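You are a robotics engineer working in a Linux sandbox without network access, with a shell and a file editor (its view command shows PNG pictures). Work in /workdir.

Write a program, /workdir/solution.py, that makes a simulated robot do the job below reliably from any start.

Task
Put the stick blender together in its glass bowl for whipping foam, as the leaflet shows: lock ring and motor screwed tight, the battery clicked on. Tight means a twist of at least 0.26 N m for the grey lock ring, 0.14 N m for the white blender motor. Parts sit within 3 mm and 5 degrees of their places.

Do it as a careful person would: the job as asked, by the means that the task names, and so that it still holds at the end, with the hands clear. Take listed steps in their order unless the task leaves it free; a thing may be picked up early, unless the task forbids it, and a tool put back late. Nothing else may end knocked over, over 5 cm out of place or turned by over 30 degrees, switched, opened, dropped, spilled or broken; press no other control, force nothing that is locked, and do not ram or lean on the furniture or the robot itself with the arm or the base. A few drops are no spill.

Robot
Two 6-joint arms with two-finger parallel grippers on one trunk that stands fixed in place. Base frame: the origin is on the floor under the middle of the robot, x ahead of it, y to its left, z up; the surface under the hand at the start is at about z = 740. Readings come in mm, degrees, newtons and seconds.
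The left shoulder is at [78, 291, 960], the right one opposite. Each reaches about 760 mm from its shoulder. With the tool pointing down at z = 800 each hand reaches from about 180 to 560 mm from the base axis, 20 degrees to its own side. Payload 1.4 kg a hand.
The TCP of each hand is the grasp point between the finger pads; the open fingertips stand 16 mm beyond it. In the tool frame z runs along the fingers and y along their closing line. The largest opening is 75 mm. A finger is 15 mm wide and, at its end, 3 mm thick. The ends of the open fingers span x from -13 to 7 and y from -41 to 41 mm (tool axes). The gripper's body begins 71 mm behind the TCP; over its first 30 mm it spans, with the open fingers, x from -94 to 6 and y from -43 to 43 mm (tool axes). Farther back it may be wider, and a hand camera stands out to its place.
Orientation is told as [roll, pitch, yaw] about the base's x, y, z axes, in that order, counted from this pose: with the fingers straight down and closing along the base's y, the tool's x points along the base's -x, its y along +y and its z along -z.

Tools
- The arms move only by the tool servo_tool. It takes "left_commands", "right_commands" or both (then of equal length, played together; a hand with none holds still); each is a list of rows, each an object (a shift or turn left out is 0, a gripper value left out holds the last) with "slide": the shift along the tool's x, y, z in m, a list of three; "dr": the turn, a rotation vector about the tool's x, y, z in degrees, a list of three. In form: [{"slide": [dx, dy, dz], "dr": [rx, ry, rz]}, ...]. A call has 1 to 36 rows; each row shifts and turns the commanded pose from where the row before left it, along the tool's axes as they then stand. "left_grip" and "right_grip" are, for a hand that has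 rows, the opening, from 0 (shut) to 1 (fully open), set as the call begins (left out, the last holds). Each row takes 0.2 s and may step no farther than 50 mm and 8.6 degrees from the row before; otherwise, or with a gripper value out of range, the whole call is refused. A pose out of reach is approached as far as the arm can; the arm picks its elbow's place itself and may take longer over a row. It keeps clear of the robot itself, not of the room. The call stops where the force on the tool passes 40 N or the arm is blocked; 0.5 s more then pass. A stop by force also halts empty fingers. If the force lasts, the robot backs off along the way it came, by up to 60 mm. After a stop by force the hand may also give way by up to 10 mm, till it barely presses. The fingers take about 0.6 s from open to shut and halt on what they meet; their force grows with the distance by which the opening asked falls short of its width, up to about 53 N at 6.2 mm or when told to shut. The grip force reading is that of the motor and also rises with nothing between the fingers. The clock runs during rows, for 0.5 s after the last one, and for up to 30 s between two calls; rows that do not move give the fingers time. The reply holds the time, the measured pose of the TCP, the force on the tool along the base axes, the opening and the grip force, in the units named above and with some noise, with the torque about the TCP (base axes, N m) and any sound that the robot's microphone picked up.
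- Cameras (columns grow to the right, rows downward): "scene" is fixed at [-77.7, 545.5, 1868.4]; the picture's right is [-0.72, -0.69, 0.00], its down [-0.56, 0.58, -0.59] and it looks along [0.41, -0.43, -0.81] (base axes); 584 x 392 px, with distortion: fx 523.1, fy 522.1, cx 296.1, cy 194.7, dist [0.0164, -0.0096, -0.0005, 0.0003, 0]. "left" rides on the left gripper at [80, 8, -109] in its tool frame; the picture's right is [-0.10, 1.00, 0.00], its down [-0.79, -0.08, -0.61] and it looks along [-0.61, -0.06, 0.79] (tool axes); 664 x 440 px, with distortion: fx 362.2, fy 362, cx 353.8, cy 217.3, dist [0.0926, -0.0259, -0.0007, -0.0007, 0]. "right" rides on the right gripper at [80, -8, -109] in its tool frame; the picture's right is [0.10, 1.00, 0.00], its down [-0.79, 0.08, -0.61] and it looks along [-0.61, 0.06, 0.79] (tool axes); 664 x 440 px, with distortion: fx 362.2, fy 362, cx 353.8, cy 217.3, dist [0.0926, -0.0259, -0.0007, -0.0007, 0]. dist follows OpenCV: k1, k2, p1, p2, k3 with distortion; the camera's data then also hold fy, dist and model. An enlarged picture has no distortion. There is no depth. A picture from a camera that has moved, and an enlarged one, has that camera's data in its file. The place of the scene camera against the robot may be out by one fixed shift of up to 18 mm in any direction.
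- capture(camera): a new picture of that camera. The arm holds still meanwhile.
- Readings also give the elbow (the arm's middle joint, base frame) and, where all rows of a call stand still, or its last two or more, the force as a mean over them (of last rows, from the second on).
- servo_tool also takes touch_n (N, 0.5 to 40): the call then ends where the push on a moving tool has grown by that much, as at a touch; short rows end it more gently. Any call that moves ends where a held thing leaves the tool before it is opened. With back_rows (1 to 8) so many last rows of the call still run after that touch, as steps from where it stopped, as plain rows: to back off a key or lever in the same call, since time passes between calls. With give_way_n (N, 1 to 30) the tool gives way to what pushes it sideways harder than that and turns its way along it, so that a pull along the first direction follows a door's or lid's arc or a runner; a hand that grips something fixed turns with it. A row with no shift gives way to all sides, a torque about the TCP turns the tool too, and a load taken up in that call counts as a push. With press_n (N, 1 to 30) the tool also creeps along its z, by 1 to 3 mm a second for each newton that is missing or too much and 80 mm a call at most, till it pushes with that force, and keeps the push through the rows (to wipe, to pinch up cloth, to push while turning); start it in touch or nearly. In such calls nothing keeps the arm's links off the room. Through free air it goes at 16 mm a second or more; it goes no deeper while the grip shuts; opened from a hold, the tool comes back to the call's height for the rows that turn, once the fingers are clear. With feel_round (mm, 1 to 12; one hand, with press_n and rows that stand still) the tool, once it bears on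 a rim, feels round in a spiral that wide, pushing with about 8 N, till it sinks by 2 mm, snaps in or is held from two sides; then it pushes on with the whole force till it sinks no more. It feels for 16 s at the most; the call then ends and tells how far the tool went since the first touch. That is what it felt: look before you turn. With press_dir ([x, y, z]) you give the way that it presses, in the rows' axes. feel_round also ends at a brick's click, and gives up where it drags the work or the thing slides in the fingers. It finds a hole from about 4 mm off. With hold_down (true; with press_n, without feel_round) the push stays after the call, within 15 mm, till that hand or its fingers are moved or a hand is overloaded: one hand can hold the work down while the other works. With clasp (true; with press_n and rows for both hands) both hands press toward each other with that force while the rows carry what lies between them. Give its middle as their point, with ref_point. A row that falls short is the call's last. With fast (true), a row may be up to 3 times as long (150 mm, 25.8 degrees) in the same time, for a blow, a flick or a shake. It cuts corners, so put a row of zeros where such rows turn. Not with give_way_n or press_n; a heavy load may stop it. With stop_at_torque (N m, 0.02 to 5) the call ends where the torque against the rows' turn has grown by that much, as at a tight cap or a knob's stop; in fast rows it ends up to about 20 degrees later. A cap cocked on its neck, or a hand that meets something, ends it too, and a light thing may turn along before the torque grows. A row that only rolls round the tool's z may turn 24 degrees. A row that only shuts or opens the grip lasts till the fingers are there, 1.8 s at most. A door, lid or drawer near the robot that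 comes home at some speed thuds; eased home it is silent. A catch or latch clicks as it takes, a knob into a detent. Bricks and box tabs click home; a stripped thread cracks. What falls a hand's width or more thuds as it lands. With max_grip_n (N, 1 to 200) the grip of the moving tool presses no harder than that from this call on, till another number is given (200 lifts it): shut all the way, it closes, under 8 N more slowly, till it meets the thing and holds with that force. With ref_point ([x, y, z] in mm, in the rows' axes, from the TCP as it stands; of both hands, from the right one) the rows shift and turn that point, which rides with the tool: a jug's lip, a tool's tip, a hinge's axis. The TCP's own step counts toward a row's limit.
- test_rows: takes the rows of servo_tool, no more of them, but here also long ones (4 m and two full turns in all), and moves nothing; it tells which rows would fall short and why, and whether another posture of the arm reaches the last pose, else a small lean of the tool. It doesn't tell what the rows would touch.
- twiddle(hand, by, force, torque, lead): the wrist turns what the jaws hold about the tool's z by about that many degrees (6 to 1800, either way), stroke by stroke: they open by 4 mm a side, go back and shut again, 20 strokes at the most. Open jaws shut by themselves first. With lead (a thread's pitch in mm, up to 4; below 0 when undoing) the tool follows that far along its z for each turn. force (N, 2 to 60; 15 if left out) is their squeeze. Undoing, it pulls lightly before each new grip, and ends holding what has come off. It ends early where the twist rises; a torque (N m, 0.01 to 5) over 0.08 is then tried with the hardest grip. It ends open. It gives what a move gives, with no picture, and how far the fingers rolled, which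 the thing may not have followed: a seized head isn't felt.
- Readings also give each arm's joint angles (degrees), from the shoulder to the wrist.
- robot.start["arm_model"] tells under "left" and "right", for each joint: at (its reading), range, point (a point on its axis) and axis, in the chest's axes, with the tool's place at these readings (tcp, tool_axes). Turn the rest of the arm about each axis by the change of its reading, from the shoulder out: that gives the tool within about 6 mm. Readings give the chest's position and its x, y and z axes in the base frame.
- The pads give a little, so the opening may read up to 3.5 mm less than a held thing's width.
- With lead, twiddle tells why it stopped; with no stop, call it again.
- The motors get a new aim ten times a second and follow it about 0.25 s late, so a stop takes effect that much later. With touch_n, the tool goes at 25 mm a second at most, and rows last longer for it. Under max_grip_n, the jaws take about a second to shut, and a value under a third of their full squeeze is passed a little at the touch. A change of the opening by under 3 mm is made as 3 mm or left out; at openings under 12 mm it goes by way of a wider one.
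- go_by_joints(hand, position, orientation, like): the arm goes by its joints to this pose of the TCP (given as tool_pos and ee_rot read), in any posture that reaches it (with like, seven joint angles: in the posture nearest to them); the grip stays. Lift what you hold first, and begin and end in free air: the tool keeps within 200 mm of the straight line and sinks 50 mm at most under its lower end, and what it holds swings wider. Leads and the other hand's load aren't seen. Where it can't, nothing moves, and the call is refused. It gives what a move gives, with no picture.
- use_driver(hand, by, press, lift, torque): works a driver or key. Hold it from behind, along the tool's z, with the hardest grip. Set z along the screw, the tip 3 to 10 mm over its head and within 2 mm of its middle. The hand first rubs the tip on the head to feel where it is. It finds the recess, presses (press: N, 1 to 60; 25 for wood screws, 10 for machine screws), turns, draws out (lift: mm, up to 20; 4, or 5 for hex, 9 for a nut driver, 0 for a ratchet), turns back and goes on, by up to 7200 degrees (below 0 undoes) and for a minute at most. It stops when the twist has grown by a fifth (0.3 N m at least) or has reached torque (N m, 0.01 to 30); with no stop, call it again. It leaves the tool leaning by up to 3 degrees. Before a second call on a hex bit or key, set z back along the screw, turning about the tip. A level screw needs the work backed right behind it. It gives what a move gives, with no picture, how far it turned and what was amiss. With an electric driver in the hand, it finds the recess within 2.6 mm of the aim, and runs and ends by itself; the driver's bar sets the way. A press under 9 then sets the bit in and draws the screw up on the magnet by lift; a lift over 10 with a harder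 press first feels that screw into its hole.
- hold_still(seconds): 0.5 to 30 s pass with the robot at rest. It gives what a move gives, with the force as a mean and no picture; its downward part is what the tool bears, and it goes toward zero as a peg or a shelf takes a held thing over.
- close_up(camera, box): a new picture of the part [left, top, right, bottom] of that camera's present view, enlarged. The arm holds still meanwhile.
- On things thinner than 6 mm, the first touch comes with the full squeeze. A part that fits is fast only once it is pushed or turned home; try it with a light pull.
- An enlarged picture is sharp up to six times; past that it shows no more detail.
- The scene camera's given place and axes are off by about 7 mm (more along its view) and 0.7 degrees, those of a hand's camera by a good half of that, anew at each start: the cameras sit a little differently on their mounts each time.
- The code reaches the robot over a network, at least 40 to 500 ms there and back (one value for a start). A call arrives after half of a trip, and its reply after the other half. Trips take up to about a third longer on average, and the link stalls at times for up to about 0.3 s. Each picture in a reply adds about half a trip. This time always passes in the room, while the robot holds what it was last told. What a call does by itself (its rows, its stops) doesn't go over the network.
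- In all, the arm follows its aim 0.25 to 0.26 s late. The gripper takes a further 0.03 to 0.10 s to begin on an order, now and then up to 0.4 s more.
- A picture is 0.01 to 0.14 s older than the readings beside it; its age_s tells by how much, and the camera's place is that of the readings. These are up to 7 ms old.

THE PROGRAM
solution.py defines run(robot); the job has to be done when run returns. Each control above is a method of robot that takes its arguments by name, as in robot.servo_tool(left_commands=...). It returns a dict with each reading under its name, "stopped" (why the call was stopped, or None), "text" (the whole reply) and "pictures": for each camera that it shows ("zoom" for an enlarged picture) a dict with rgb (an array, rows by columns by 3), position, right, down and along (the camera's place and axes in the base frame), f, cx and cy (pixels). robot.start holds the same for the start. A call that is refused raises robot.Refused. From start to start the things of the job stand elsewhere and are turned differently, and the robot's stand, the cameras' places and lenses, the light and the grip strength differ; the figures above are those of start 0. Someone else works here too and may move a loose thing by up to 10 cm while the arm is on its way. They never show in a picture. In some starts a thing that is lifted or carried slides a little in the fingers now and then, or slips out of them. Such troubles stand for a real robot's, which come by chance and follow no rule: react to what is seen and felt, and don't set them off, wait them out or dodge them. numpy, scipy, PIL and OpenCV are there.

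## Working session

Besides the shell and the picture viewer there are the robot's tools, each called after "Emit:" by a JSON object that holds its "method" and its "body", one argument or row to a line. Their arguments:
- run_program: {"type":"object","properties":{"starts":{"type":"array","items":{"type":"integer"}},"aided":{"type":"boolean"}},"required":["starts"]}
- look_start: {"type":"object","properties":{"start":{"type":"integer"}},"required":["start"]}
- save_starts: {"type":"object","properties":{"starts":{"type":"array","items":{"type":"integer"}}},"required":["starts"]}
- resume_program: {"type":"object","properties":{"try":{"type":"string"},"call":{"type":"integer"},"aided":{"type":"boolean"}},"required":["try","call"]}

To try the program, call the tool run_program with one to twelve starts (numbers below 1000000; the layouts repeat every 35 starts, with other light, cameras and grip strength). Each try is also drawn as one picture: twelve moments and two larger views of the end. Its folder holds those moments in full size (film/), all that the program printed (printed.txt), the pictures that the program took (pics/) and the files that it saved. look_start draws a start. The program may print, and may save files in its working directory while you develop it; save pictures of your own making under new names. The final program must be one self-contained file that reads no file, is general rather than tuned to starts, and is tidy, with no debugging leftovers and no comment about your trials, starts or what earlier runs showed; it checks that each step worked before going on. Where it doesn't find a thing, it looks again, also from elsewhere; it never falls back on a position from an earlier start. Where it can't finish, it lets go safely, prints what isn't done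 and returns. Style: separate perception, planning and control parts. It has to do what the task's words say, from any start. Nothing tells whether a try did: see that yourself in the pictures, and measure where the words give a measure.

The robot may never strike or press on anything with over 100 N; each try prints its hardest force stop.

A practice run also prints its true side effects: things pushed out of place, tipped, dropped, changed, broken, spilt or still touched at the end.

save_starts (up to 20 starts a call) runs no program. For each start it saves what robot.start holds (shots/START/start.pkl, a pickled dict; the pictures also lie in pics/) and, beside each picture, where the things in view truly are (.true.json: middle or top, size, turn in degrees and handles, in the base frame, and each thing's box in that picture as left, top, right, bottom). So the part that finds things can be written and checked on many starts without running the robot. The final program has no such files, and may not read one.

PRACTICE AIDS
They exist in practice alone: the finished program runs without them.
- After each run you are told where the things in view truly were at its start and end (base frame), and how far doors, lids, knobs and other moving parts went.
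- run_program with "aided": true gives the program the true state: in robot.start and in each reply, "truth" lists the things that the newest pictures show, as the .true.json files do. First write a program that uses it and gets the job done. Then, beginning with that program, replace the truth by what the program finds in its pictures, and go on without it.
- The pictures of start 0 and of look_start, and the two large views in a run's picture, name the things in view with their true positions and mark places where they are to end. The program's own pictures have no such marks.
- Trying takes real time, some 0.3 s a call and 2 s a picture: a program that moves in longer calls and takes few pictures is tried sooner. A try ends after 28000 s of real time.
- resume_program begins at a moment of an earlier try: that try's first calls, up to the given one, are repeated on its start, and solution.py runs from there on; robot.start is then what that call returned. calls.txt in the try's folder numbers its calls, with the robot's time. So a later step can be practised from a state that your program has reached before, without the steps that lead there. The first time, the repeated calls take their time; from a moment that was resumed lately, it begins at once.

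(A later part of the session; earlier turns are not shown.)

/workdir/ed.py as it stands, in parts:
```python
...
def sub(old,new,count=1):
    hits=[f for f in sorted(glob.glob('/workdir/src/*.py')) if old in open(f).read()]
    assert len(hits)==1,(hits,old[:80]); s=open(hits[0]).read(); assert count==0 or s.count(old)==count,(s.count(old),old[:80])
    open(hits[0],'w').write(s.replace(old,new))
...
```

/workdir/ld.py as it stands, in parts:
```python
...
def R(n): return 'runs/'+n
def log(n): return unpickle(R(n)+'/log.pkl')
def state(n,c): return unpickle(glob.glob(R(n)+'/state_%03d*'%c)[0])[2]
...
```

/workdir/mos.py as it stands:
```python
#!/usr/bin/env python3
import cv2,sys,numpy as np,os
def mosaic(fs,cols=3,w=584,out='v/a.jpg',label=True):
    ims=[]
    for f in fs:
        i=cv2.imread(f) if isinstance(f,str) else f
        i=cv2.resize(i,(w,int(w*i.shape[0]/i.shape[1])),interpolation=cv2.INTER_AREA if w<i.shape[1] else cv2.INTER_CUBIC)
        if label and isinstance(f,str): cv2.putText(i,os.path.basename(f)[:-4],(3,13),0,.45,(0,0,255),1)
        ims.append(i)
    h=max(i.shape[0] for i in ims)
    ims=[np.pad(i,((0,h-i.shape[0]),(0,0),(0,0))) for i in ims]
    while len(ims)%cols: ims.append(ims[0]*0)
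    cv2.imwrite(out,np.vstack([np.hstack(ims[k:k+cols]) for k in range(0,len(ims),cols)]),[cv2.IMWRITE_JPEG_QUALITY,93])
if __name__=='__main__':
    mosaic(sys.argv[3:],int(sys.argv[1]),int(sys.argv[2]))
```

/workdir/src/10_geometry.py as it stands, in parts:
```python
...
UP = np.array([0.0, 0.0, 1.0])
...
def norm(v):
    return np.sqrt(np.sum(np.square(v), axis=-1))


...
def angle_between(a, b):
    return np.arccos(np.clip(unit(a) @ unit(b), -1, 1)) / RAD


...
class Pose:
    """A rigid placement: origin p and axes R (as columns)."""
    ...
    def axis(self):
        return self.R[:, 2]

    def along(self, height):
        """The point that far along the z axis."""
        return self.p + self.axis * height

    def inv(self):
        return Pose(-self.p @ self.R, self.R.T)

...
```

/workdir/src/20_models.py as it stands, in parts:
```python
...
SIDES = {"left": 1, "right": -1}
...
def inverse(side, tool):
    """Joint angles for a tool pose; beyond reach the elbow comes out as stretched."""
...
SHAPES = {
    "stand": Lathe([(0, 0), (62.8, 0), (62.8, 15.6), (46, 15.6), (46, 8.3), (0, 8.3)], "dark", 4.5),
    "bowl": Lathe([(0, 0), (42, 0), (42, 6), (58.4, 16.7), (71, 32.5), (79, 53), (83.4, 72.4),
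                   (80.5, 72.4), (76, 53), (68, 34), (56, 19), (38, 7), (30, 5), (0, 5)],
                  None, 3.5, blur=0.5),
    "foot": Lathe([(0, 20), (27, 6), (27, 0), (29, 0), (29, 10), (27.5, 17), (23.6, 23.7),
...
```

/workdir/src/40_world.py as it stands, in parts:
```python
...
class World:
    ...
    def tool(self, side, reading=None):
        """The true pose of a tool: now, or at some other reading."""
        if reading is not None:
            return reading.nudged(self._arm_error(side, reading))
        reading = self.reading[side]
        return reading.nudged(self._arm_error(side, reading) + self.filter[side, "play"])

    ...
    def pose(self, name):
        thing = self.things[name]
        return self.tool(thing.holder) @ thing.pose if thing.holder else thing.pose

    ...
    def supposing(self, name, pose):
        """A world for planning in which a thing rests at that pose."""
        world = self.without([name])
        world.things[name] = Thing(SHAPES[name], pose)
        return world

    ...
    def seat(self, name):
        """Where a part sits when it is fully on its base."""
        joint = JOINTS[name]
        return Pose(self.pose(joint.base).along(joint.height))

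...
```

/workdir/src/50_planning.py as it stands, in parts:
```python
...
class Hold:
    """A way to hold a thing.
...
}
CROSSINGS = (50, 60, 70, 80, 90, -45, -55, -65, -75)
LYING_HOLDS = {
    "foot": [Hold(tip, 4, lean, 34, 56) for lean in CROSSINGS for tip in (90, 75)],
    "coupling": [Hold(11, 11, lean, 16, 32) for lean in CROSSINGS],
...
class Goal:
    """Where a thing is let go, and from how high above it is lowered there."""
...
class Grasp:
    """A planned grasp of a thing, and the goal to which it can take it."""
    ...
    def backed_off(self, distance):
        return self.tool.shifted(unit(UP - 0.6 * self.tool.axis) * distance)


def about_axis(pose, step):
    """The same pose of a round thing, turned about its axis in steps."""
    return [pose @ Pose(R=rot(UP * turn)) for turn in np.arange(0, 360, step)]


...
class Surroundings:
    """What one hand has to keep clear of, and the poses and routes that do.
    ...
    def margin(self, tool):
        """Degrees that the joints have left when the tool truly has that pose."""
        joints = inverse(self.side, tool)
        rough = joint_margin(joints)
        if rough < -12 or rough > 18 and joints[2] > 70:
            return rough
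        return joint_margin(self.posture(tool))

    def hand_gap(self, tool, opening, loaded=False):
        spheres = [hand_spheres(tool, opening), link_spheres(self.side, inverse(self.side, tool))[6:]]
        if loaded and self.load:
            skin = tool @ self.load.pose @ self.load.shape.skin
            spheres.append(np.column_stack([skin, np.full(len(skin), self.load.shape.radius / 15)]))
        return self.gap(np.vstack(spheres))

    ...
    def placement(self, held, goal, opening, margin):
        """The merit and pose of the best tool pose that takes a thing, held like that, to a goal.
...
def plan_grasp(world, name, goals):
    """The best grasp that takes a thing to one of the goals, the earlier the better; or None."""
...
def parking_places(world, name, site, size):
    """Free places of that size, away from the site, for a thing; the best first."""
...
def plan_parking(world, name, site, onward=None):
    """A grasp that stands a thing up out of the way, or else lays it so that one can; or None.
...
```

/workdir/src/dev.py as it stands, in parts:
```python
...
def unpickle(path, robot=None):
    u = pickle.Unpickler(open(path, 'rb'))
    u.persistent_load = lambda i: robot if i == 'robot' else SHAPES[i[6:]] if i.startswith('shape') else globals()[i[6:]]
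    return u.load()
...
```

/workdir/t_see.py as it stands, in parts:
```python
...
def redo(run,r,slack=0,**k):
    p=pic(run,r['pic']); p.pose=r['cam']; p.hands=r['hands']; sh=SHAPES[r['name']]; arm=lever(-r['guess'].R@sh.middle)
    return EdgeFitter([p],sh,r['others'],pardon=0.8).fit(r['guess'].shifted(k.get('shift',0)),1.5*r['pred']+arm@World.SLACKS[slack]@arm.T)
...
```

```bash
cd /workdir && cat src/60_control.py src/dev.py; cat mk.sh ed.py ld.py tr.sh ev.sh
```

```text
# ======================================================================================
# Control: the hands
# ======================================================================================

class Hand:
    """Moves one arm and takes its pictures, keeping the world's estimate up to date.

    Poses are true poses of the tool. The command runs ahead of the wanted posture by what the
    joints' friction holds back (lead), what loads bend them (give) and what was left over (trim).
    """

    FRICTION = np.array([0.03, 0.28, 0.1, 0.5, 0.55, 0.55])
    STIFFNESS = np.array([170.0, 170.0, 170.0, 10.0, 10.0, 10.0]) * RAD

    def __init__(self, robot, world, side):
        self.robot, self.world, self.side = robot, world, side
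        self.reply, self.grasp = robot.start, None
        self._lose_command()

    # ---- readings

    @property
    def tool(self):
        return self.world.tool(self.side)

    @property
    def aim(self):
        """The pose that the tool was last meant to take."""
        return self.world.tool(self.side, forward(self.side, self.wanted)[0]).nudged(self._play)

    @property
    def _play(self):
        return self.world.filter[self.side, "play"]

    @property
    def joints(self):
        return inverse(self.side, self.world.reading[self.side])

    @property
    def opening(self):
        return self.world.opening[self.side]

    @property
    def load(self):
        return self.world.held_by(self.side)

    @property
    def push(self):
        """The force with which the tool bears down."""
        return self.reply.get(f"{self.side}_mean force", self.reply[f"{self.side}_ft_force"])[2]

    @property
    def twist(self):
        """The torque with which the tool turns clockwise, as seen from above."""
        return self.reply[f"{self.side}_moment"][2]

    # ---- commands

    def _call(self, tool, **arguments):
        """Calls one of the robot's tools; tells whether it ran to its end without a hitch."""
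        hitches = ["out of reach"] + ["leant on"] * ("leant on" not in self.reply["text"])
        try:
            self.reply = getattr(self.robot, tool)(**arguments)
        except self.robot.Refused:
            return False
        self.world.note_reply(self.reply)
        return not self.reply["stopped"] and not any(hitch in self.reply["text"] for hitch in hitches)

    def _lose_command(self):
        """After a stop the commanded pose is only known to lie near the reading."""
        self.command, self.wanted, self.exact = self.world.reading[self.side], self.joints, False
        self.lead, self.trim, self.wrench = np.zeros((3, 6))

    def _restate_command(self):
        turn = Rotation.from_matrix(self.command.R @ POINTING_DOWN.T).as_euler("xyz", degrees=True)
        self.exact = self._call("go_by_joints", hand=self.side, position=self.command.p.tolist(),
                                orientation=turn.tolist(),
                                like=list(self.reply[f"{self.side}_joint angles"]))

    def _send(self, commands, grip=None, **options):
        """Sends commanded poses as rows; a stop or a lost load is a setback."""
        if not self.exact:
            self._restate_command()
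        if grip is not None:
            options[f"{self.side}_grip"] = float(np.clip(grip / FULL_OPENING, 0, 1))
        for first in range(0, len(commands), 36):
            rows = []
            for command in commands[first:first + 36]:
                step = self.command.inv() @ command
                slide, turn = step.p.round(1), rotvec(step.R).round(1)
                self.command = self.command @ Pose(slide, rot(turn))
                rows.append({"slide": (slide / 1000).tolist(), "dr": turn.tolist()})
            finished = self._call("servo_tool", **{f"{self.side}_commands": rows}, **options)
            if not finished:
                self._lose_command()
            self._check_load()
            if not finished:
                raise Setback(f"the {self.side} hand was stopped")

    def _check_load(self):
        name = self.load
        if name and self.opening < 0.4 * self.grasp.hold.width:
            self.world.forget(name)
            raise Setback(f"the {name} slipped out of the hand")

    def _give(self, joints, wrench):
        motion = jacobian(self.side, joints)
        return (motion[:3].T @ wrench[:3] / (1000 * RAD) + motion[3:].T @ wrench[3:]) / self.STIFFNESS

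    def _bearing(self):
        """The force and moment with which the hand bears what it holds."""
        if not self.load:
            return np.zeros(6)
        force, arm = UP * SHAPES[self.load].weight, self.world.middle(self.load) - self.tool.p
        return np.concatenate([force, np.cross(arm, force) / 1000])

    def _follow(self, postures, push=None, rest=0, **options):
        """Goes through postures; with push, it bears down that hard instead of bearing its load."""
        goal = self._bearing() if push is None else np.concatenate([-UP * push, np.zeros(3)])
        commands = [self.command]
        for joints, wrench in zip(postures, np.linspace(self.wrench, goal, len(postures) + 1)[1:]):
            self.lead = np.clip(self.lead + 1.5 * (joints - self.wanted), -self.FRICTION, self.FRICTION)
            self.wanted = joints
            aim = joints + self.lead + self.trim + self._give(joints, wrench)
            aim = np.clip(aim, *(JOINT_RANGE + [1, -1]).T)
            commands += commands[-1].line_to(forward(self.side, aim)[0], 48, 8.4)
        self.wrench = goal
        self._send(commands[1:] + commands[-1:] * rest, **options)

    # ---- moves

    def _posture(self, tool):
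        """The posture for a true pose near the present one."""
        return inverse(self.side, self.world.reading_for(self.side, tool.nudged(-self._play)))

    def travel(self, goal, grip=None):
        """Goes to a pose, or a posture, round whatever is in the way."""
        room = Surroundings(self.world, self.side)
        joints = room.posture(goal) if isinstance(goal, Pose) else goal
        route = room.route(joints, max(self.opening, grip or 0))
        self.trim[:] = 0
        self._follow(route, rest=1, grip=grip)

    @property
    def is_parked(self):
        return abs(self.joints - parked(self.side)).max() < 4

    def park(self):
        if not self.is_parked:
            self.travel(parked(self.side))

    def move(self, tool, step=10.0, **options):
        """Goes straight to a pose."""
        self._follow([self._posture(pose) for pose in self.aim.line_to(tool, step, 7.0)], **options)

    def rise(self, height):
        """Goes straight up by that much, or as far as the arm reaches."""
        room = Surroundings(self.world, self.side)
        for top in (self.aim.shifted(UP * rise) for rise in np.arange(height, 0, -5)):
            if room.margin(top) > 2 and room.hand_gap(top, self.opening) > -3:
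                self.move(top, 8.0)
                return

    def settle(self, tool, within, tries=4):
        """Comes down on a pose again and again, trimming the command by what it misses."""
        for _ in range(tries):
            miss = self.tool.twist_to(self.aim)
            motion, change = jacobian(self.side, self.joints), self.wanted - self.joints
            change[3:] *= abs(change[3:]) > 0.7
            change[:3] = np.linalg.solve(motion[:3, :3], miss[:3] - motion[:3, 3:] @ change[3:])
            gain = np.interp(norm(miss[:3]), [0.5, 3], [0.4, 0.85])
            self.trim += gain * change / max(1, abs(change).max() / 3)
            self.trim /= max(1, norm(motion[:3] @ self.trim) / 16)
            miss = self.tool.twist_to(tool)
            if norm(miss[:3] * [1, 1, 0.5]) < within and norm(miss[3:]) < 1.5:
                return
            self.peck(tool)

    def peck(self, tool, depth=0.0, **options):
        """Rises a little over a pose and comes down on it, or that far beyond."""
        heights = [4.0, *np.linspace(4.0, -depth, int((4 + depth) / 2.5) + 2)]
        self._follow([self._posture(tool.shifted(UP * height)) for height in heights], **options)

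    def reach(self, tool, within, step=10.0, **options):
        self.move(tool, step, **options)
        self.settle(tool, within)

    def press(self, force):
        """Bears down on what the tool touches until the reading shows that force."""
        for _ in range(5):
            lack = force - self.push
            if abs(lack) < 2.5:
                return
            push = np.clip(0.45 * lack - self.wrench[2], 0, force)
            self._follow([self.wanted] * 2, push=push, rest=2)

    def turn(self, angle, step):
        """Turns clockwise about the vertical through the tool, bearing down as before."""
        aim, angles = self.aim, np.linspace(0, angle, int(abs(angle) / step) + 2)[1:]
        self._follow([self._posture(aim.turned(rot(-UP * a), aim.p)) for a in angles],
                     push=-self.wrench[2], rest=2)

    def relax(self):
        """Stops pushing and bearing, and stays where it is once the arm has sprung back."""
        spring = 0.5 + 0.12 * max(self.push, 0)
        self.wanted, self.lead = self.joints, np.zeros(6)
        self._follow([self._posture(self.tool.shifted(UP * spring))], push=0.0)

    def grip(self, opening):
        self._send([self.command], grip=opening)

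    # ---- the camera

    def picture(self, box=None):
        if box is None:
            reply = self.robot.capture(camera=self.side)
        else:
            reply = self.robot.close_up(camera=self.side, box=[float(edge) for edge in box])
        picture = Picture(reply["pictures"][self.side if box is None else "zoom"])
        self.world.place_camera(self.side, picture)
        return picture

    def picture_of(self, points, margin):
        """An enlarged picture of the part of the view that shows those points."""
        lens = self.world.lens[self.side]
        self.world.place_camera(self.side, lens)
        pixels = np.clip(lens.project(points), 0, lens.size)
        low, high = pixels.min(axis=0), pixels.max(axis=0)
        border = 2 * margin / lens.mm_per_pixel(points.mean(axis=0))
        share = max(((high - low + border) / lens.size).max(), 0.3)
        if share > 0.9:
            return self.picture()
        half = lens.size * share / 2
        middle = np.clip((low + high) / 2, half, lens.size - half)
        return self.picture([*(middle - half), *(middle + half)])




# ---- development hooks (not part of the final program)
import pickle, os, sys, traceback, time, io
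np.set_printoptions(precision=1, suppress=True, linewidth=200)
DEV = dict(calls=0, pics=0, log=[], truth={}, out=None, n=0)
def say(*a):
    if DEV['out'] is None: DEV['out'] = open('trace.txt', 'w')
    print(DEV['calls'], *a, file=DEV['out'], flush=True)
class Proxy:
    def __init__(s, robot): s.r = robot; s.start = robot.start; s.Refused = robot.Refused
    def __getattr__(s, n):
        def f(**k):
            DEV['calls'] += 1
            try: r = getattr(s.r, n)(**k)
            except s.Refused as e: say('   >> REFUSED', n, e); raise
            if r.get('pictures'):
                DEV['pics'] += 1; d = dict(list(r['pictures'].values())[0])
                DEV['truth'] = {x: t for t in r.get('truth') or [] for x in SHAPES if t['name'].replace(' pack', '').endswith(x)}
                d['rgb'] = cv2.imencode('.png', np.asarray(d['rgb'], np.uint8))[1]; d['truth'] = DEV['truth']; d['reply'] = DEV.get('reply'); d['side'] = k.get('camera')
                os.makedirs('o', exist_ok=True); pickle.dump(d, open('o/%03d.pkl' % DEV['calls'], 'wb'))
                if 'heard' in r['text']: say('   >>', n, r['text'][:300])
            else:
                DEV['reply'] = {x: v for x, v in r.items() if x != 'truth'}
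                extra = [l for l in r['text'].split('\n') if l.strip() and not l.startswith(('left_', 'right_', 'chest', 'time', 'left joints', 'right joints', 'stops so far', 'hardest press'))]
                if extra: say('   >>', n, ' | '.join(extra)[:420])
            return r
        return f
class Pk(pickle.Pickler):
    def persistent_id(s, o):
        if isinstance(o, Proxy): return 'robot'
        if isinstance(o, Lathe): return 'shape:' + [k for k, v in SHAPES.items() if v is o][0]
        if isinstance(o, type) and globals().get(o.__name__) is o and o.__module__ == Pose.__module__: return 'class:' + o.__name__
def unpickle(path, robot=None):
    u = pickle.Unpickler(open(path, 'rb'))
    u.persistent_load = lambda i: robot if i == 'robot' else SHAPES[i[6:]] if i.startswith('shape') else globals()[i[6:]]
    return u.load()
def lean(p): return rotvec(swing(UP, p.axis))[:2]
def drawn(p, items):
    im = (np.exp(p.tone) - 30).clip(0, 255).astype(np.uint8)[..., ::-1].copy()
    for sh, po, c in items:
        X = po @ sh.outline(po.inv() @ p.pose.p, 5 * p.mm_per_pixel(po.p))[0]
        for u in p.project(X[p.shows(X)]): cv2.circle(im, (int(u[0] * 16), int(u[1] * 16)), 10, c, -1, cv2.LINE_AA, 4)
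    return im
def hook(cls, name):
    def deco(f):
        old = getattr(cls, name); setattr(cls, name, lambda s, *a, **k: f(old, s, *a, **k))
    return deco
def _setback(s, m): Exception.__init__(s, m); say('SETBACK', m); print('[%d %s]' % (DEV['calls'], m.replace('the ', '')), end=' ')
Setback.__init__ = _setback
@hook(World, 'see')
def _(old, w, side, p, name, doubt):
    w.place_camera(side, p); before = w.pose(name); cam = p.pose; DEV['fits'] = []
    rec = dict(side=side, name=name, guess=before, cam=cam, hands=p.hands, others=w.solids([name]), pic=DEV['calls'], holder=w.things[name].holder, truth=DEV['truth'].get(name), doubt=doubt, pred=w.filter.predicted(w._sight_rows(side, name)))
    f = old(w, side, p, name, doubt)
    rec['fit'] = f; raw = f or DEV['fits'][0]; DEV['log'].append(rec)
    t = DEV['truth'].get(name); sh = w.things[name].shape
    say('see', side[0], name, 'ok' if f else 'FAIL', ','.join('%.2f' % g.score + '*' * (g is f and i > 0) if g else '-' for i, g in enumerate(DEV['fits'])), '/%.2f' % raw.seen if raw else '', 'moved', w.middle(name) - before @ sh.middle, '%.1f' % angle_between(before.axis, w.pose(name).axis),
        *(['err', w.middle(name) - t['centre'], 'tilt %.1f/%d' % (angle_between(w.pose(name).axis, UP), t['tilt'])] if t else []))
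    p.marks = getattr(p, 'marks', []) + [(sh, raw.pose if raw else before, (0, 200, 0) if f else (0, 0, 255))]
    cv2.imwrite('o/%03d.jpg' % DEV['calls'], drawn(p, p.marks))
    return f
@hook(EdgeFitter, 'fit')
def _(old, s, *a, **k):
    f = old(s, *a, **k); DEV['fits'] = DEV.get('fits', [])[-6:] + [f]; return f
@hook(Hand, '_send')
def _(old, h, commands, *a, **k):
    try: return old(h, commands, *a, **k)
    finally:
        F = np.array(h.reply.get(f"{h.side}_mean force", h.reply[f"{h.side}_ft_force"]))
        DEV['log'].append(dict(side=h.side, call=DEV['calls'], cmd=inverse(h.side, h.command), q=h.joints, wanted=h.wanted.copy(), lead=h.lead.copy(), trim=h.trim.copy(), wrench=h.wrench.copy(), F=F, M=h.twist, held=h.load, w=h.opening))
        names = [f.name for f in traceback.extract_stack() if f.name not in ('<lambda>', '_', '_follow')]
        say(' ', h.side[0], '.'.join(names[-2:]), len(commands), h.tool.p.round(0), 'miss', forward(h.side, h.wanted)[0].twist_to(h.world.reading[h.side]), 'F', F.round(0), 'Mz %.2f' % h.twist, 'w', h.opening)
@hook(Hand, 'picture')
def _(old, h, *a):
    p = old(h, *a); p.call = DEV['calls']; p.truth = DEV['truth']; return p
@hook(World, 'confirm_seated')
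def _(old, w, name):
    m = np.array(w.misfit(name)); ok = old(w, name); T = DEV['truth']; b = JOINTS[name].base
    say('SEATED', name, ok, m, *(['true', np.array(T[name]['centre']) - T[b]['centre'], T[name]['tilt']] if name in T and b in T else [])); return ok
@hook(Job, '_pass_gate')
def _(old, j, hand, gate, *a):
    c = DEV['calls']; n = hand.load; old(j, hand, gate, *a); say('GATE', n, gate.height, 'calls', DEV['calls'] - c, np.array(j.world.misfit(n)))
@hook(Job, '_stroke')
def _(old, j, hand, grasp, push):
    for t in old(j, hand, grasp, push):
        say('TWIST', grasp.name, '%.2f' % t, 'push %.0f' % hand.push); DEV['tw'] = '%.2f@%.0f' % (t, hand.push); yield t
_plan_grasp, _find_thing = plan_grasp, find_thing
def plan_grasp(world, name, *a, **k):
    t0 = time.process_time(); g = _plan_grasp(world, name, *a, **k)
    say('plan', name, *([g.side, g.hold.tip, g.hold.lean, 'merit %.1f' % g.merit, inverse(g.side, g.tool).round(0), 'to', g.goal.pose.p] if g else [None]), '%.1fs' % (time.process_time() - t0))
    return g
def find_thing(world, search, name, area, **k):
    t0 = time.process_time()
    if name in world.last_seen or not world.solids():
        for l in world.lens.values(): l.tone = l.slopes = None
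        Pk(open('find_%03d_%s.pkl' % (DEV['calls'], name), 'wb')).dump((world, [(p.call, p.pose, p.hands) for p in search.pictures], area, k))
    f = _find_thing(world, search, name, area, **k)
    t = next((p.truth[name] for p in search.pictures[::-1] if name in p.truth), None)
    say('FIND', name, *(['%.2f' % f.score, world.middle(name), 'tilt %.0f' % angle_between(world.pose(name).axis, UP)] if f else [None]), *(['true', t['centre'], t['tilt']] if t else []), '!!!' * bool(f and t and norm(world.middle(name) - t['centre']) > 15), '%.0fs' % (time.process_time() - t0))
    for p in search.pictures: cv2.imwrite('o/%03d.jpg' % p.call, drawn(p, [(s, q, (0, 0, 255)) for s, q in world.solids()]))
    return f
def dump(job, n):
    for h in job.hands.values(): h.reply = {k: v for k, v in h.reply.items() if k != 'pictures'}
    for l in job.world.lens.values(): l.tone = l.slopes = None
    Pk(open('state_%03d_%s.pkl' % (DEV['calls'], n), 'wb')).dump((DEV['calls'], n, job)); say('STEP', n)
class Stop(BaseException): pass
@hook(Job, '_take_step')
def _(old, j):
    n = '_'.join(j.todo[0]); dump(j, n)
    if n == UNTIL: raise Stop
    old(j); print(n[0] + n.split('_')[1][:3], DEV['calls'], *([DEV['tw']] if n[0] == 's' else []), end='; ')
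@hook(Job, '_recover')
def _(old, j):
    if DEV.pop('skip', False): return
    dump(j, 'recover'); DEV['n'] += 1
    if UNTIL == 'recover' and DEV['n'] > 1 or DEV['calls'] > DEV.get('limit', 1500): raise Stop
    old(j)
def run(robot):
    robot = Proxy(robot); job = None
    if not RESUME: pickle.dump(robot.start, open('start.pkl', 'wb'))
    try:
        if RESUME:
            DEV['calls'], first, job = unpickle(RESUME, robot); DEV['skip'] = first != 'recover'; DEV['n'] = int(DEV['skip']); DEV['limit'] = DEV['calls'] + 1100
            for h in job.hands.values():
                if 'left_tool_pos' in robot.start: h.reply = robot.start
        else:
            job = Job(robot)
        try:
            try: job.work()
            except Setback as e: print('GAVE UP', e)
            job.finish(); dump(job, 'end')
        except Stop: print('STOPPED')
        if 'experiment' in globals(): experiment(job); dump(job, 'after')
    except Exception as e:
        say(traceback.format_exc()); print('EXC', repr(e), traceback.format_exc()[-500:]); dump(job, 'exc')
    finally:
        Pk(open('log.pkl', 'wb')).dump(DEV['log'])
def tell(job, m=''):
    T = {}
    for c in ('scene', 'left', 'right'):
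        job.hands['left'].robot.capture(camera=c); T.update(DEV['truth'])
        if all(n in T for n in m.split() if n in SHAPES): break
    say('TRUE', m, ' '.join('%s %s y%d t%d;' % (n[:3], np.array(t['centre']).astype(int), t['yaw'], t['tilt']) for n, t in T.items() if n in m.split()))
#!/bin/bash
# mk.sh final | mk.sh dev [UNTIL] [RESUME state file] [experiment file]
cat src/[1-7]*.py > solution.py
if [ "$1" != final ]; then cat src/dev.py >> solution.py; echo "UNTIL, RESUME = '$2', '${3:+/workdir/$3}'" >> solution.py; [ -n "$4" ] && cat $4 >> solution.py; fi
python3 -c "import solution"
import glob
def sub(old,new,count=1):
    hits=[f for f in sorted(glob.glob('/workdir/src/*.py')) if old in open(f).read()]
    assert len(hits)==1,(hits,old[:80]); s=open(hits[0]).read(); assert count==0 or s.count(old)==count,(s.count(old),old[:80])
    open(hits[0],'w').write(s.replace(old,new))
def between(a,b,new):
    hits=[f for f in sorted(glob.glob('/workdir/src/[0-9]*.py')) if a in open(f).read()]
    assert len(hits)==1,(hits,a); s=open(hits[0]).read(); assert s.count(a)==1,a; i=s.index(a); j=s.index(b,i+1) if b else len(s)
    open(hits[0],'w').write(s[:i]+new+s[j:])
import sys,glob,pickle
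import solution; from solution import *
solution.say=lambda *a: None
def R(n): return 'runs/'+n
def log(n): return unpickle(R(n)+'/log.pkl')
def state(n,c): return unpickle(glob.glob(R(n)+'/state_%03d*'%c)[0])[2]
def raw(n,c):
    d=pickle.load(open(R(n)+'/o/%03d.pkl'%c,'rb')); d['rgb']=cv2.imdecode(d['rgb'],1); return d
def pic(n,c): return Picture(raw(n,c))
#!/bin/bash
# tr.sh RUN FROM TO [grep -v pattern] [width]
awk -v a=$2 -v b=$3 '$1+0>=a && $1+0<=b' runs/$1/trace.txt | sed 's/ *|\? *hardest press of base, trunk or arm so far: [0-9]* N//' | grep -v ">> [a-z_]*$" | grep -v "${4:-XXXX}" | sed 's/  */ /g; s/\[ /[/g; s/\. / /g; s/\.\]/]/g; s/ \]/]/g; s/-0 /0 /g' | cut -c1-${5:-130} | head -70
#!/bin/bash
# ev.sh RUN [pattern] [width] [lines]: key events
sed 's/ *|\? *hardest press of base, trunk or arm so far: [0-9]* N//' runs/$1/trace.txt | grep -v ">> [a-z_]*$" | grep "${2:->>\|SETBACK\|!!!\|SEATED.*False}" | sed 's/  */ /g; s/\[ /[/g; s/\. / /g; s/\.\]/]/g; s/ \]/]/g; s/servo_tool //; s/; the commanded pose is now the measured one//; s/\.0,/,/g; s/\.0\]/]/g' | cut -c1-${3:-160} | head -${4:-40}
```

```bash
cd /workdir && cat t_see.py && ls runs | tail -30 && ./ev.sh 030_start44 'plan\|SETBACK\|STEP\|FIND' 140 45
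```

```text
# t_see.py RUN CALL... : redo logged looks offline
from ld import *
def redo(run,r,slack=0,**k):
    p=pic(run,r['pic']); p.pose=r['cam']; p.hands=r['hands']; sh=SHAPES[r['name']]; arm=lever(-r['guess'].R@sh.middle)
    return EdgeFitter([p],sh,r['others'],pardon=0.8).fit(r['guess'].shifted(k.get('shift',0)),1.5*r['pred']+arm@World.SLACKS[slack]@arm.T)
if __name__=='__main__':
  for r in log(sys.argv[1]):
    if 'pic' in r and (str(r['pic']) in sys.argv[2:] or len(sys.argv)<3 and not r['fit']):
        f=redo(sys.argv[1],r); g=redo(sys.argv[1],r,3,shift=np.array([-70,-60,0]))
        if f: print(r['pic'],r['name'],'%.2f/%.2f'%(f.score,f.seen),'far %.2f/%.2f'%(g.score,g.seen) if g else '',end='; ')
028_start0
028_start1
028_start13
028_start2
028_start22
028_start5
029_start0
029_start22
029_start36
029_start37
029_start38
029_start39
029_start40
029_start41
029_start42
029_start43
029_start44
029_start45
030_start22
030_start37
030_start39
030_start41
030_start42
030_start43
030_start44
030_start45
030_start46
030_start47
030_start49
030_start50
0 STEP recover
38 FIND stand 0.59 [594.7 16.5 754.9] tilt 0 true [592, 19, 756] 0 0s
38 FIND lid 0.49 [564.5 -193.4 760.6] tilt 1 true [562, -192, 762] 0 1s
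38 FIND bowl 0.54 [565.8 196.7 782.4] tilt 1 true [563, 198, 784] 0 1s
38 FIND bush 0.71 [378.3 208 754.2] tilt 1 true [376, 208, 757] 0 2s
38 FIND battery 0.56 [467 -23.9 765.9] tilt 1 true [462, -22, 769] 0 5s
38 FIND ring 0.69 [405.4 374.9 747.3] tilt 2 true [402, 374, 750] 0 3s
38 FIND motor 0.50 [420.5 -120.3 771.2] tilt 92 true [418, -117, 772] 91 12s
38 FIND foot 0.58 [263.9 119.8 760.4] tilt 97 true [262, 121, 763] 96 14s
38 FIND coupling 0.62 [402.1 -229 756.5] tilt 2 true [399, -227, 760] 0 4s
38 STEP place_stand
38 plan stand left 10 24 merit 21.4 [-25 72 38 47 10 -23] to [270 -40 738.9] 2.1s
57 STEP mount_bowl
57 plan bowl left 48 0 merit 31.6 [2 61 53 62 -12 -18] to [269.9 -40.5 746.8] 2.3s
84 STEP mount_foot
84 plan foot None 0.7s
84 plan foot right 92 0 merit 34.5 [-8 13 122 45 0 -8] to [270.6 -39.8 751.6] 1.1s
84 plan foot right 92 0 merit 34.5 [-15 31 96 53 0 -15] to [270.6 -39.8 751.6] 1.1s
84 plan foot left 92 12 merit 33.5 [5 -7 142 33 -1 5] to [270.6 -39.8 751.6] 1.1s
84 plan foot right 92 0 merit 34.5 [-27 15 119 46 0 -27] to [270.6 -39.8 751.6] 1.0s
84 plan foot left 92 12 merit 33.5 [36 5 130 35 -7 36] to [270.6 -39.8 751.6] 1.0s
84 plan foot right 92 0 merit 34.5 [-29 35 90 55 0 -29] to [270.6 -39.8 751.6] 1.1s
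84 plan foot right 92 0 merit 34.5 [-12 54 56 70 0 -12] to [270.6 -39.8 751.6] 1.0s
84 plan foot left 92 12 merit 33.5 [-7 48 64 56 1 -7] to [270.6 -39.8 751.6] 1.0s
84 plan foot right 92 0 merit 34.5 [-23 57 51 72 0 -33] to [270.6 -39.8 751.6] 1.0s
84 plan foot left 92 24 merit 32.5 [7 46 71 39 -3 7] to [270.6 -39.8 751.6] 0.9s
84 plan foot None 0.6s
84 plan foot None 0.6s
84 plan foot None 0.7s
84 plan foot None 0.7s
84 plan foot None 0.7s
84 plan foot None 0.7s
84 plan foot None 0.7s
84 plan foot None 0.7s
84 plan foot None 0.7s
84 plan foot None 0.7s
84 plan foot None 0.7s
84 plan foot None 0.7s
84 plan foot None 0.7s
84 plan foot None 0.7s
84 plan foot None 0.7s
84 plan foot None 0.7s
84 plan foot None 0.7s
84 plan foot None 0.7s
84 plan foot None 0.7s
```

```bash
cd /workdir && cat > t1.py <<'EOF'
from ld import *
j=state('030_start44',84); w=j.world
P=w.pose('foot'); print(P.p,P.axis,P.along(131))
for side in SIDES:
    room=Surroundings(w,side,alone=True)
    for hold in [Hold(tip,4,lean,34,56) for lean in (50,60,70,80,90,100,110,-45,-55,-65,-75,-85,-95,-105) for tip in (90,)]:
        best=None
        for t in about_axis(P,10):
            g=Grasp('foot',side,hold,t@hold.tool())
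            if g.tool.axis[2]>-0.3 or abs(g.tool.R[2,1])>0.55: continue
            m=min(room.margin(g.tool),room.margin(g.backed_off(45))+2); gap=min(room.hand_gap(g.backed_off(d),hold.opening) for d in (0,12,28,45))
            sc=min(m-5,gap-1.5)
            if best is None or sc>best[0]: best=(sc,m,gap,inverse(side,g.tool).round(0))
        pl=room.placement(hold.tool().inv(),Goal(w.seat('foot'),87),42,6)
        pk=[bool(room.placement(hold.tool().inv(),Goal(Pose(p)),42,6)) for p in parking_places(w,'foot',j.site,29)]
        print(side,hold.lean,np.round(best[:3],1) if best else None,best[3] if best else None,bool(pl),sum(pk))
EOF
python3 t1.py; python3 mos.py 1 900 runs/030_start44/film/$(ls runs/030_start44/film | tail -1)
```

```text
Traceback (most recent call last):
  File "/workdir/t1.py", line 3, in <module>
    P=w.pose('foot'); print(P.p,P.axis,P.along(131))
  File "/workdir/solution.py", line 1007, in pose
    thing = self.things[name]
            ~~~~~~~~~~~^^^^^^
KeyError: 'foot'
```

View /workdir/v/a.jpg

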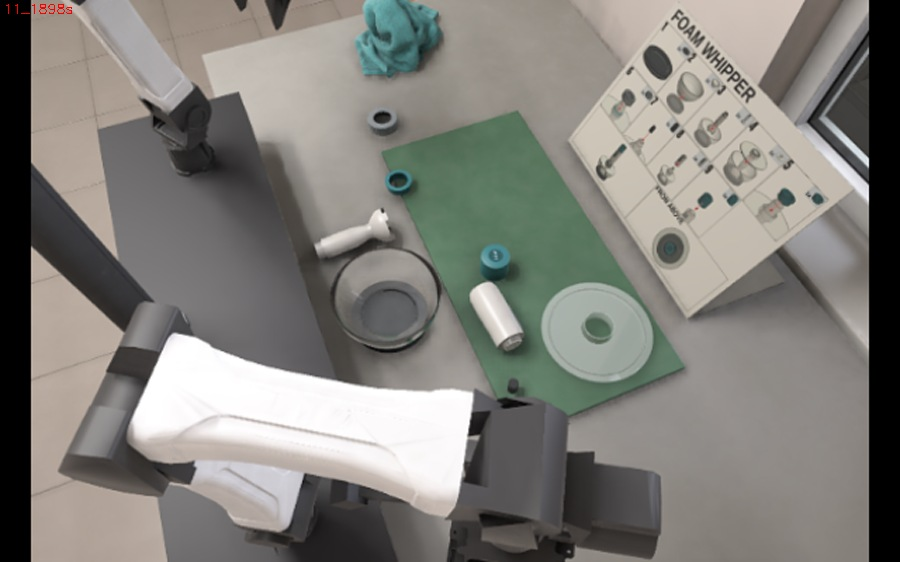

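```bash
cd /workdir && sed -i "s|j=state('030_start44',84)|j=unpickle('runs/030_start44/state_084_mount_foot.pkl')[2]|" t1.py && python3 t1.py
```

```text
[329.2 119.4 768. ] [-1.   0.  -0.1] [199.1 120.3 752.8]
left 50 [-106.9   17.6 -105.4] [-86.  38. 158. -21.  46.  97.] True 4
left 60 [-85.   15.6 -83.5] [-80.  29. 159. -16.  36. 103.] True 5
left 70 [-68.4   7.4 -66.9] [-70.  20. 167. -27.  21. 112.] True 5
left 80 [-54.2   3.9 -52.7] [-66.  16. 156.   1.  15. 116.] True 4
left 90 [-40.4  -3.1 -38.9] [-58.  14. 151.  11.   6. 122.] False 0
left 100 [-26.2 -10.1 -24.7] [-52.  16. 144.  22.  -3. 129.] False 0
left 110 [-12.   -3.8 -10.5] [-54.  33. 120.  50.   0. 122.] False 0
left -45 [-114.6  -28.2 -113.1] [ -58.   62.  181. -116.   28.  -55.] True 4
left -55 [-103.5   -7.4 -102. ] [-47.  38. 181. -88.  11. -49.] True 4
left -65 [-91.4   4.  -89.9] [-45.  11. 170. -37.   8. -46.] False 4
left -75 [-75.7  26.7 -74.2] [-50.  13. 148.   4.  16. -48.] False 3
left -85 [-56.3  33.9 -54.8] [-45.  17. 141.  13.   8. -44.] False 0
left -95 [-38.6  27.  -37.1] [-24.  21. 148.  -3. -27. -24.] False 0
left -105 [-15.2  38.2 -13.7] [-23.  28. 137.  13. -31. -17.] False 0
right 50 [-106.9   25.9 -105.4] [ 88.  59.  91.  28. -47. -92.] True 7
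right 60 [-85.   23.1 -83.5] [ 86.  54.  93.  30. -37. -95.] True 8
right 70 [-68.4  21.9 -66.9] [ 83.  59.  77.  51. -28. -96.] True 8
right 80 [-54.2  21.3 -52.7] [  79.   50.   90.   37.  -16. -101.] True 8
right 90 [-40.4  17.6 -38.9] [  75.   49.   87.   42.   -6. -104.] False 0
right 100 [-26.2  13.5 -24.7] [  71.   51.   82.   48.    3. -108.] False 0
right 110 [-11.1   8.9  -9.6] [  67.   54.   75.   56.   12. -113.] False 0
right -45 [-114.6  -17.1 -113.1] [ 83.  86.  25.  95. -54.  85.] True 6
right -55 [-103.5  -16.5 -102. ] [ 80.  90.  14. 101. -45.  83.] True 6
right -65 [-91.4   9.6 -89.9] [ 76.  69.  50.  74. -35.  77.] False 6
right -75 [-75.7  44.4 -74.2] [ 70.  49.  85.  38. -20.  70.] False 6
right -85 [-56.3  38.6 -54.8] [ 67.  52.  79.  44. -11.  67.] False 0
right -95 [-38.6 -19.6 -37.1] [ 67.  89.  14. 105. -12.  73.] False 0
right -105 [-16.   63.8 -14.5] [54. 47. 99. 14. 24. 53.] False 0
```

```bash
cd /workdir && python3 - <<'EOF'
from ed import *
sub("CROSSINGS = (50, 60, 70, 80, 90, -45, -55, -65, -75)","CROSSINGS = (50, 60, 70, 80, 90, 105, 120, 135, -45, -55, -65, -75, -90, -105, -120, -135)")
sub("for tip in (90, 75)]","for tip in (90, 75, 62)]")
EOF
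./mk.sh dev && cat > t2.py <<'EOF'
from ld import *
import time
j=unpickle('runs/030_start44/state_084_mount_foot.pkl')[2]; w=j.world
goal=Goal(w.seat('foot'),87); t=time.time()
for i in range(3):
    g=plan_grasp(w,'foot',[goal]) or plan_parking(w,'foot',j.site,goal)
    print(g.side,g.hold,g.merit,g.goal.pose.p,g.goal.pose.axis,time.time()-t)
    if g.goal is goal: break
    w=w.supposing('foot',g.goal.pose)
EOF
python3 t2.py
cat > t3.py <<'EOF'
from ld import *
from t_see import redo
import copy
op=copy.copy(SHAPES['lid']); op.clear=False
for run in sys.argv[1:]:
  print(run)
  for r in log(run):
    if 'pic' in r and r['name'] in('foot','bush','ring') and any(s is SHAPES['lid'] and norm((p.p-r['guess'].p)[:2])<30 for s,p in r['others']):
        if r['name']!='foot' and r['pic']%5: continue
        f=redo(run,r); r2=dict(r); r2['others']=[(op if s is SHAPES['lid'] else s,p) for s,p in r['others']]; g=redo(run,r2)
        lidz=[p.p[2] for s,p in r['others'] if s is SHAPES['lid']][0]
        d=lambda f:'%.2f/%.2f t%.1f'%(f.score,f.seen,angle_between(f.pose.axis,UP)) if f else '-'
        print('%d%s %s %.0f'%(r['pic'],r['side'][0],r['name'][0],lidz),d(f),'>',d(g),end=' | ')
  print()
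EOF
python3 t3.py 030_start45 030_start50 | cut -c1-3000
```

```text
right Hold(tip=62, depth=4, lean=-105, width=34, opening=56, radius=0.0, slant=0.0) 19.73223074063197 [ 311.7 -425.3  769. ] [-0.   1.  -0.1] 20.228384017944336
left Hold(tip=90, depth=4, lean=-45, width=34, opening=56, radius=0.0, slant=0.0) 28.83649975004645 [270.6 -39.8 751.6] [0. 0. 1.] 22.3542160987854
030_start45
130l f 896 0.44/0.62 t0.9 > 0.73/0.15 t0.4 | 131r f 896 0.40/0.87 t0.2 > 0.66/0.14 t0.1 | 169l f 895 0.43/0.71 t0.8 > 0.63/0.21 t0.3 | 170r f 894 0.42/0.87 t0.1 > 0.69/0.19 t0.2 | 207l f 898 0.41/0.70 t0.7 > 0.63/0.21 t0.3 | 208r f 896 0.42/0.87 t0.2 > 0.67/0.13 t0.1 | 244l f 898 0.43/0.72 t0.6 > 0.64/0.24 t0.5 | 245r f 898 0.45/0.87 t0.3 > 0.74/0.17 t0.1 | 247l f 883 0.37/0.73 t0.4 > 0.57/0.30 t0.8 | 248r f 883 0.50/0.88 t0.1 > 0.74/0.26 t0.2 | 250l f 875 0.34/0.67 t0.3 > 0.58/0.27 t1.0 | 262l f 816 0.46/0.68 t0.3 > 0.56/0.33 t0.3 | 263r f 815 0.70/0.87 t0.2 > 0.80/0.65 t0.2 | 278r f 815 0.75/0.49 t0.8 > 0.75/0.49 t0.8 | 279l f 815 0.70/0.46 t0.3 > 0.76/0.40 t0.2 | 281r f 815 0.65/0.39 t0.1 > 0.65/0.35 t0.1 | 282l f 815 0.60/0.48 t0.2 > 0.76/0.33 t0.2 | 284r f 815 0.69/0.32 t0.0 > 0.71/0.29 t0.1 | 286r f 815 0.69/0.29 t0.0 > 0.76/0.24 t0.1 | 287l f 815 0.57/0.49 t0.2 > 0.76/0.28 t0.1 | 290r b 815 0.79/0.66 t0.3 > 0.79/0.66 t0.3 | 290r f 815 0.62/0.19 t0.2 > 0.67/0.13 t0.2 | 300r b 814 0.81/0.78 t0.2 > 0.93/0.60 t0.1 | 317r f 815 0.67/0.50 t0.2 > 0.67/0.49 t0.2 | 318l f 815 0.60/0.27 t0.1 > 0.70/0.20 t0.1 | 321r f 815 0.50/0.17 t0.3 > 0.82/0.06 t0.1 | 322l f 815 0.56/0.43 t0.4 > 0.85/0.22 t0.2 | 324r f 815 0.56/0.34 t0.2 > 0.70/0.21 t0.0 | 326r f 815 0.51/0.36 t0.1 > 0.72/0.19 t0.1 | 327l f 815 0.60/0.57 t0.1 > 0.81/0.33 t0.3 | 331r f 815 0.51/0.35 t0.1 > 0.72/0.19 t0.2 | 333r f 815 0.53/0.50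 t0.1 > 0.73/0.27 t0.1 | 334l f 815 0.63/0.76 t0.1 > 0.78/0.50 t0.1 | 336r f 815 0.53/0.46 t0.1 > 0.71/0.26 t0.1 | 340r r 815 0.80/0.70 t0.1 > 0.80/0.70 t0.1 | 340r f 815 0.59/0.71 t0.2 > 0.71/0.47 t0.1 | 341l f 815 0.69/0.70 t0.1 > 0.77/0.55 t0.1 | 345r r 815 0.82/0.62 t0.4 > 0.82/0.62 t0.4 | 427l f 815 0.57/0.73 t0.4 > 0.69/0.48 t0.2 | 430r r 815 0.79/0.68 t0.3 > 0.79/0.68 t0.3 | 430r f 815 0.64/0.74 t0.2 > 0.78/0.48 t0.2 | 448l f 815 0.79/0.52 t0.4 > 0.82/0.50 t0.3 | 449r f 815 0.79/0.55 t0.1 > 0.80/0.51 t0.1 | 451l f 815 0.66/0.61 t0.6 > 0.83/0.44 t0.1 | 452r f 815 0.79/0.51 t0.3 > 0.82/0.44 t0.2 | 458l f 815 0.65/0.61 t0.3 > 0.83/0.43 t0.1 | 462l f 815 0.65/0.64 t0.3 > 0.85/0.43 t0.1 | 463r f 815 0.82/0.53 t0.1 > 0.85/0.49 t0.1 | 478l f 815 0.74/0.44 t0.2 > 0.74/0.44 t0.2 | 479r f 815 - > - | 481l f 815 0.61/0.49 t0.3 > 0.66/0.44 t0.1 | 482r f 815 0.74/0.11 t0.1 > 0.74/0.11 t0.1 | 485l f 815 0.67/0.39 t0.2 > 0.68/0.38 t0.2 | 487l f 815 0.51/0.45 t0.4 > 0.69/0.29 t0.1 | 488r f 815 0.88/0.26 t0.2 > 0.88/0.26 t0.2 | 493l f 815 0.66/0.28 t0.4 > 0.77/0.23 t0.6 | 545l r 815 0.83/0.62 t0.3 > 0.83/0.62 t0.3 | 
030_start50
159l f 894 0.58/0.61 t0.0 > 0.67/0.44 t0.1 | 160r f 895 0.37/0.90 t0.2 > 0.65/0.21 t0.1 | 162l f 881 0.39/0.72 t0.2 > 0.58/0.28 t0.5 | 163r f 881 0.15/0.91 t10.4 > 0.21/0.13 t10.7 | 166l f 878 0.61/0.57 t11.0 > 0.75/0.22 t10.1 | 168l f 878 0.61/0.63 t10.8 > 0.72/0.29 t10.4 | 169r f 878 0.21/0.94 t12.0 > 0.18/0.27 t11.1 | 171l f 877 0.62/0.57 t11.0 > 0.75/0.23 t10.5 | 173l f 880 0.67/0.63 t11.4 > 0.74/0.27 t10.6 | 174r f 880 0.21/0.95 t12.0 > 0.18/0.28 t11.5 | 176l f 877 0.68/0.58 t11.3 > 0.77/0.23 t11.1 | 178l f 878 0.64/0.65 t11.5 > 0.73/0.29 t11.4 | 179r f 878 0.21/0.95 t10.9 > 0.19/0.30 t12.0 | 181l f 878 0.67/0.58 t11.3 > 0.78/0.23 t11.2 | 183l f 879 0.67/0.63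 t11.5 > 0.76/0.28 t11.4 | 184r f 878 0.21/0.96 t11.9 > 0.18/0.29 t11.7 | 186l f 878 0.66/0.60 t11.2 > 0.74/0.25 t11.3 | 188l f 878 0.68/0.64 t11.5 > 0.73/0.29 t11.4 | 189r f 878 0.20/0.96 t12.0 > 0.16/0.33 t11.9 | 191l f 878 0.67/0.59 t11.3 > 0.76/0.24 t11.2 | 193l f 879 0.65/0.64 t11.2 > 0.73/0.28 t11.4 | 194r f 879 0.21/0.96 t12.1 > 0.17/0.33 t11.7 | 196l f 878 0.66/0.61 t11.2 > 0.77/0.26 t11.3 | 198l f 878 0.67/0.62 t11.3 > 0.77/0.27 t11.3 | 199r f 878 0.19/0.96 t11.8 > 0.13/0.32 t11.0 | 201l f 878 0.68/0.59 t11.4 > 0.76/0.27 t11.3 | 203l f 878 0.67/0.63 t11.4 > 0.76/0.27 t11.3 | 204r f 878 0.19/0.96 t11.9 > 0.17/0.31 t11.8 | 206l f 878 0.68/0.59 t11.4 > 0.76/0.28 t11.3 | 208l f 878 0.67/0.64 t11.5 > 0.76/0.28 t11.4 | 209r f 878 0.21/0.96 t12.0 > 0.15/0.35 t11.9 | 211l f 878 0.66/0.61 t11.4 > 0.72/0.30 t11.4 | 288l f 897 0.60/0.62 t0.4 > 0.60/0.53 t0.4 | 289r f 897 0.36/0.88 t0.2 > 0.66/0.18 t0.1 | 291l f 883 0.38/0.71 t0.1 > 0.56/0.27 t0.4 | 292r f 883 0.12/1.00 t8.7 > 0.23/0.28 t7.9 | 295l f 871 0.43/0.56 t8.7 > 0.59/0.23 t8.7 | 306l f 814 0.27/0.61 t8.4 > 0.31/0.31 t8.4 | 307r f 814 0.19/1.00 t8.6 > 0.24/0.70 t8.7 | 323r f 813 0.70/0.48 t0.4 > 0.70/0.48 t0.4 | 324l f 813 0.60/0.48 t0.2 > 0.66/0.42 t0.1 | 326r f 813 0.73/0.40 t0.2 > 0.73/0.40 t0.2 | 327l f 813 0.56/0.49 t0.2 > 0.75/0.31 t0.5 | 330r b 813 0.79/0.65 t0.3 > 0.79/0.65 t0.3 | 330r f 813 0.72/0.31 t0.2 > 0.72/0.29 t0.2 | 332r f 813 0.83/0.18 t0.2 > 0.84/0.14 t0.3 | 333l f 813 0.48/0.54 t0.2 > 0.73/0.31 t0.6 | 340r b 813 0.82/0.65 t0.2 > 0.82/0.65 t0.2 | 340r f 813 0.71/0.19 t0.2 > 0.73/0.14 t0.3 | 402r f 814 0.67/0.54 t0.4 > 0.70/0.50 t0.3 | 403l f 814 0.61/0.22 t0.7 > 0.75/0.10 t0.3 | 406r f 814 0.43/0.37 t0.1 > 0.72/0.12 t0.3 | 407l f 814 0.66/0.41 t0.2 > 0.74/0.29 t0.4 | 409r f 814 0.52/0.49 t0.1 > 0.77/0.22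 t0.3 | 411r f 814 0.51/0.50 t0.1 > 0.75/0.22 t0.3 | 412l f 814 0.69/0.54 t0.1 > 0.78/0.40 t0.2 | 419r f 814 0.51/0.51 t0.1 > 0.74/0.23 t0.3 | 421r f 814 0.50/0.50 t0.1 > 0.74/0.21 t0.3 | 422l f 814 0.68/0.57 t0.3 > 0.76/0.43 t0.2 | 425r r 814 0.79/0.48 t0.2 > 0.79/0.48 t0.2 | 425r f 814 0.56/0.64 t0.0 > 0.77/0.34 t0.3 | 427r f 814 0.56/0.64 t0.0 > 0.76/0.34 t0.3 | 428l f 814 0.74/0.68 t0.0 > 0.80/0.54 t0.2 | 433r f 814 0.55/0.66 t0.0 > 0.73/0.36 t0.3 | 437r f 814 0.60/0.78 t0.0 > 0.78/0.48 t0.2 | 438l f 814 0.77/0
```

```bash
cd /workdir && python3 mos.py 2 600 runs/030_start50/o/{159,162,168,295}.jpg; ./ev.sh 030_start50 'see . foot' 120 400 | awk '$1>=155 && $1<=170'
```

```text
159 see l foot ok 0.58,0.58,0.58 /0.61 moved [-0.2 -0.3 -0] 0.0 err [1.9 -0.9 -1.7] tilt 0.0/0
160 see r foot FAIL 0.37 /0.90 moved [0 0 0] 0.0 err [1.9 -0.9 -1.7] tilt 0.0/0
162 see l foot ok 0.39,0.48,0.60* /0.69 moved [8.9 -6.7 -2.7] 10.4 err [10.8 -7.6 -4.4] tilt 10.4/0
163 see r foot FAIL 0.15 /0.91 moved [0 0 0] 0.0 err [10.8 -7.6 -4.4] tilt 10.4/0
166 see l foot ok 0.61,0.68 /0.57 moved [-0.5 0.4 0] 0.4 err [10.4 -7.4 -4.4] tilt 10.9/0
168 see l foot ok 0.61,0.64,0.65 /0.63 moved [0.1 -0.1 0.2] 0.1 err [10.6 -7.5 -4.2] tilt 10.8/0
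169 see r foot FAIL 0.21 /0.94 moved [0 0 0] 0.0 err [10.6 -7.5 -4.2] tilt 10.8/0
```

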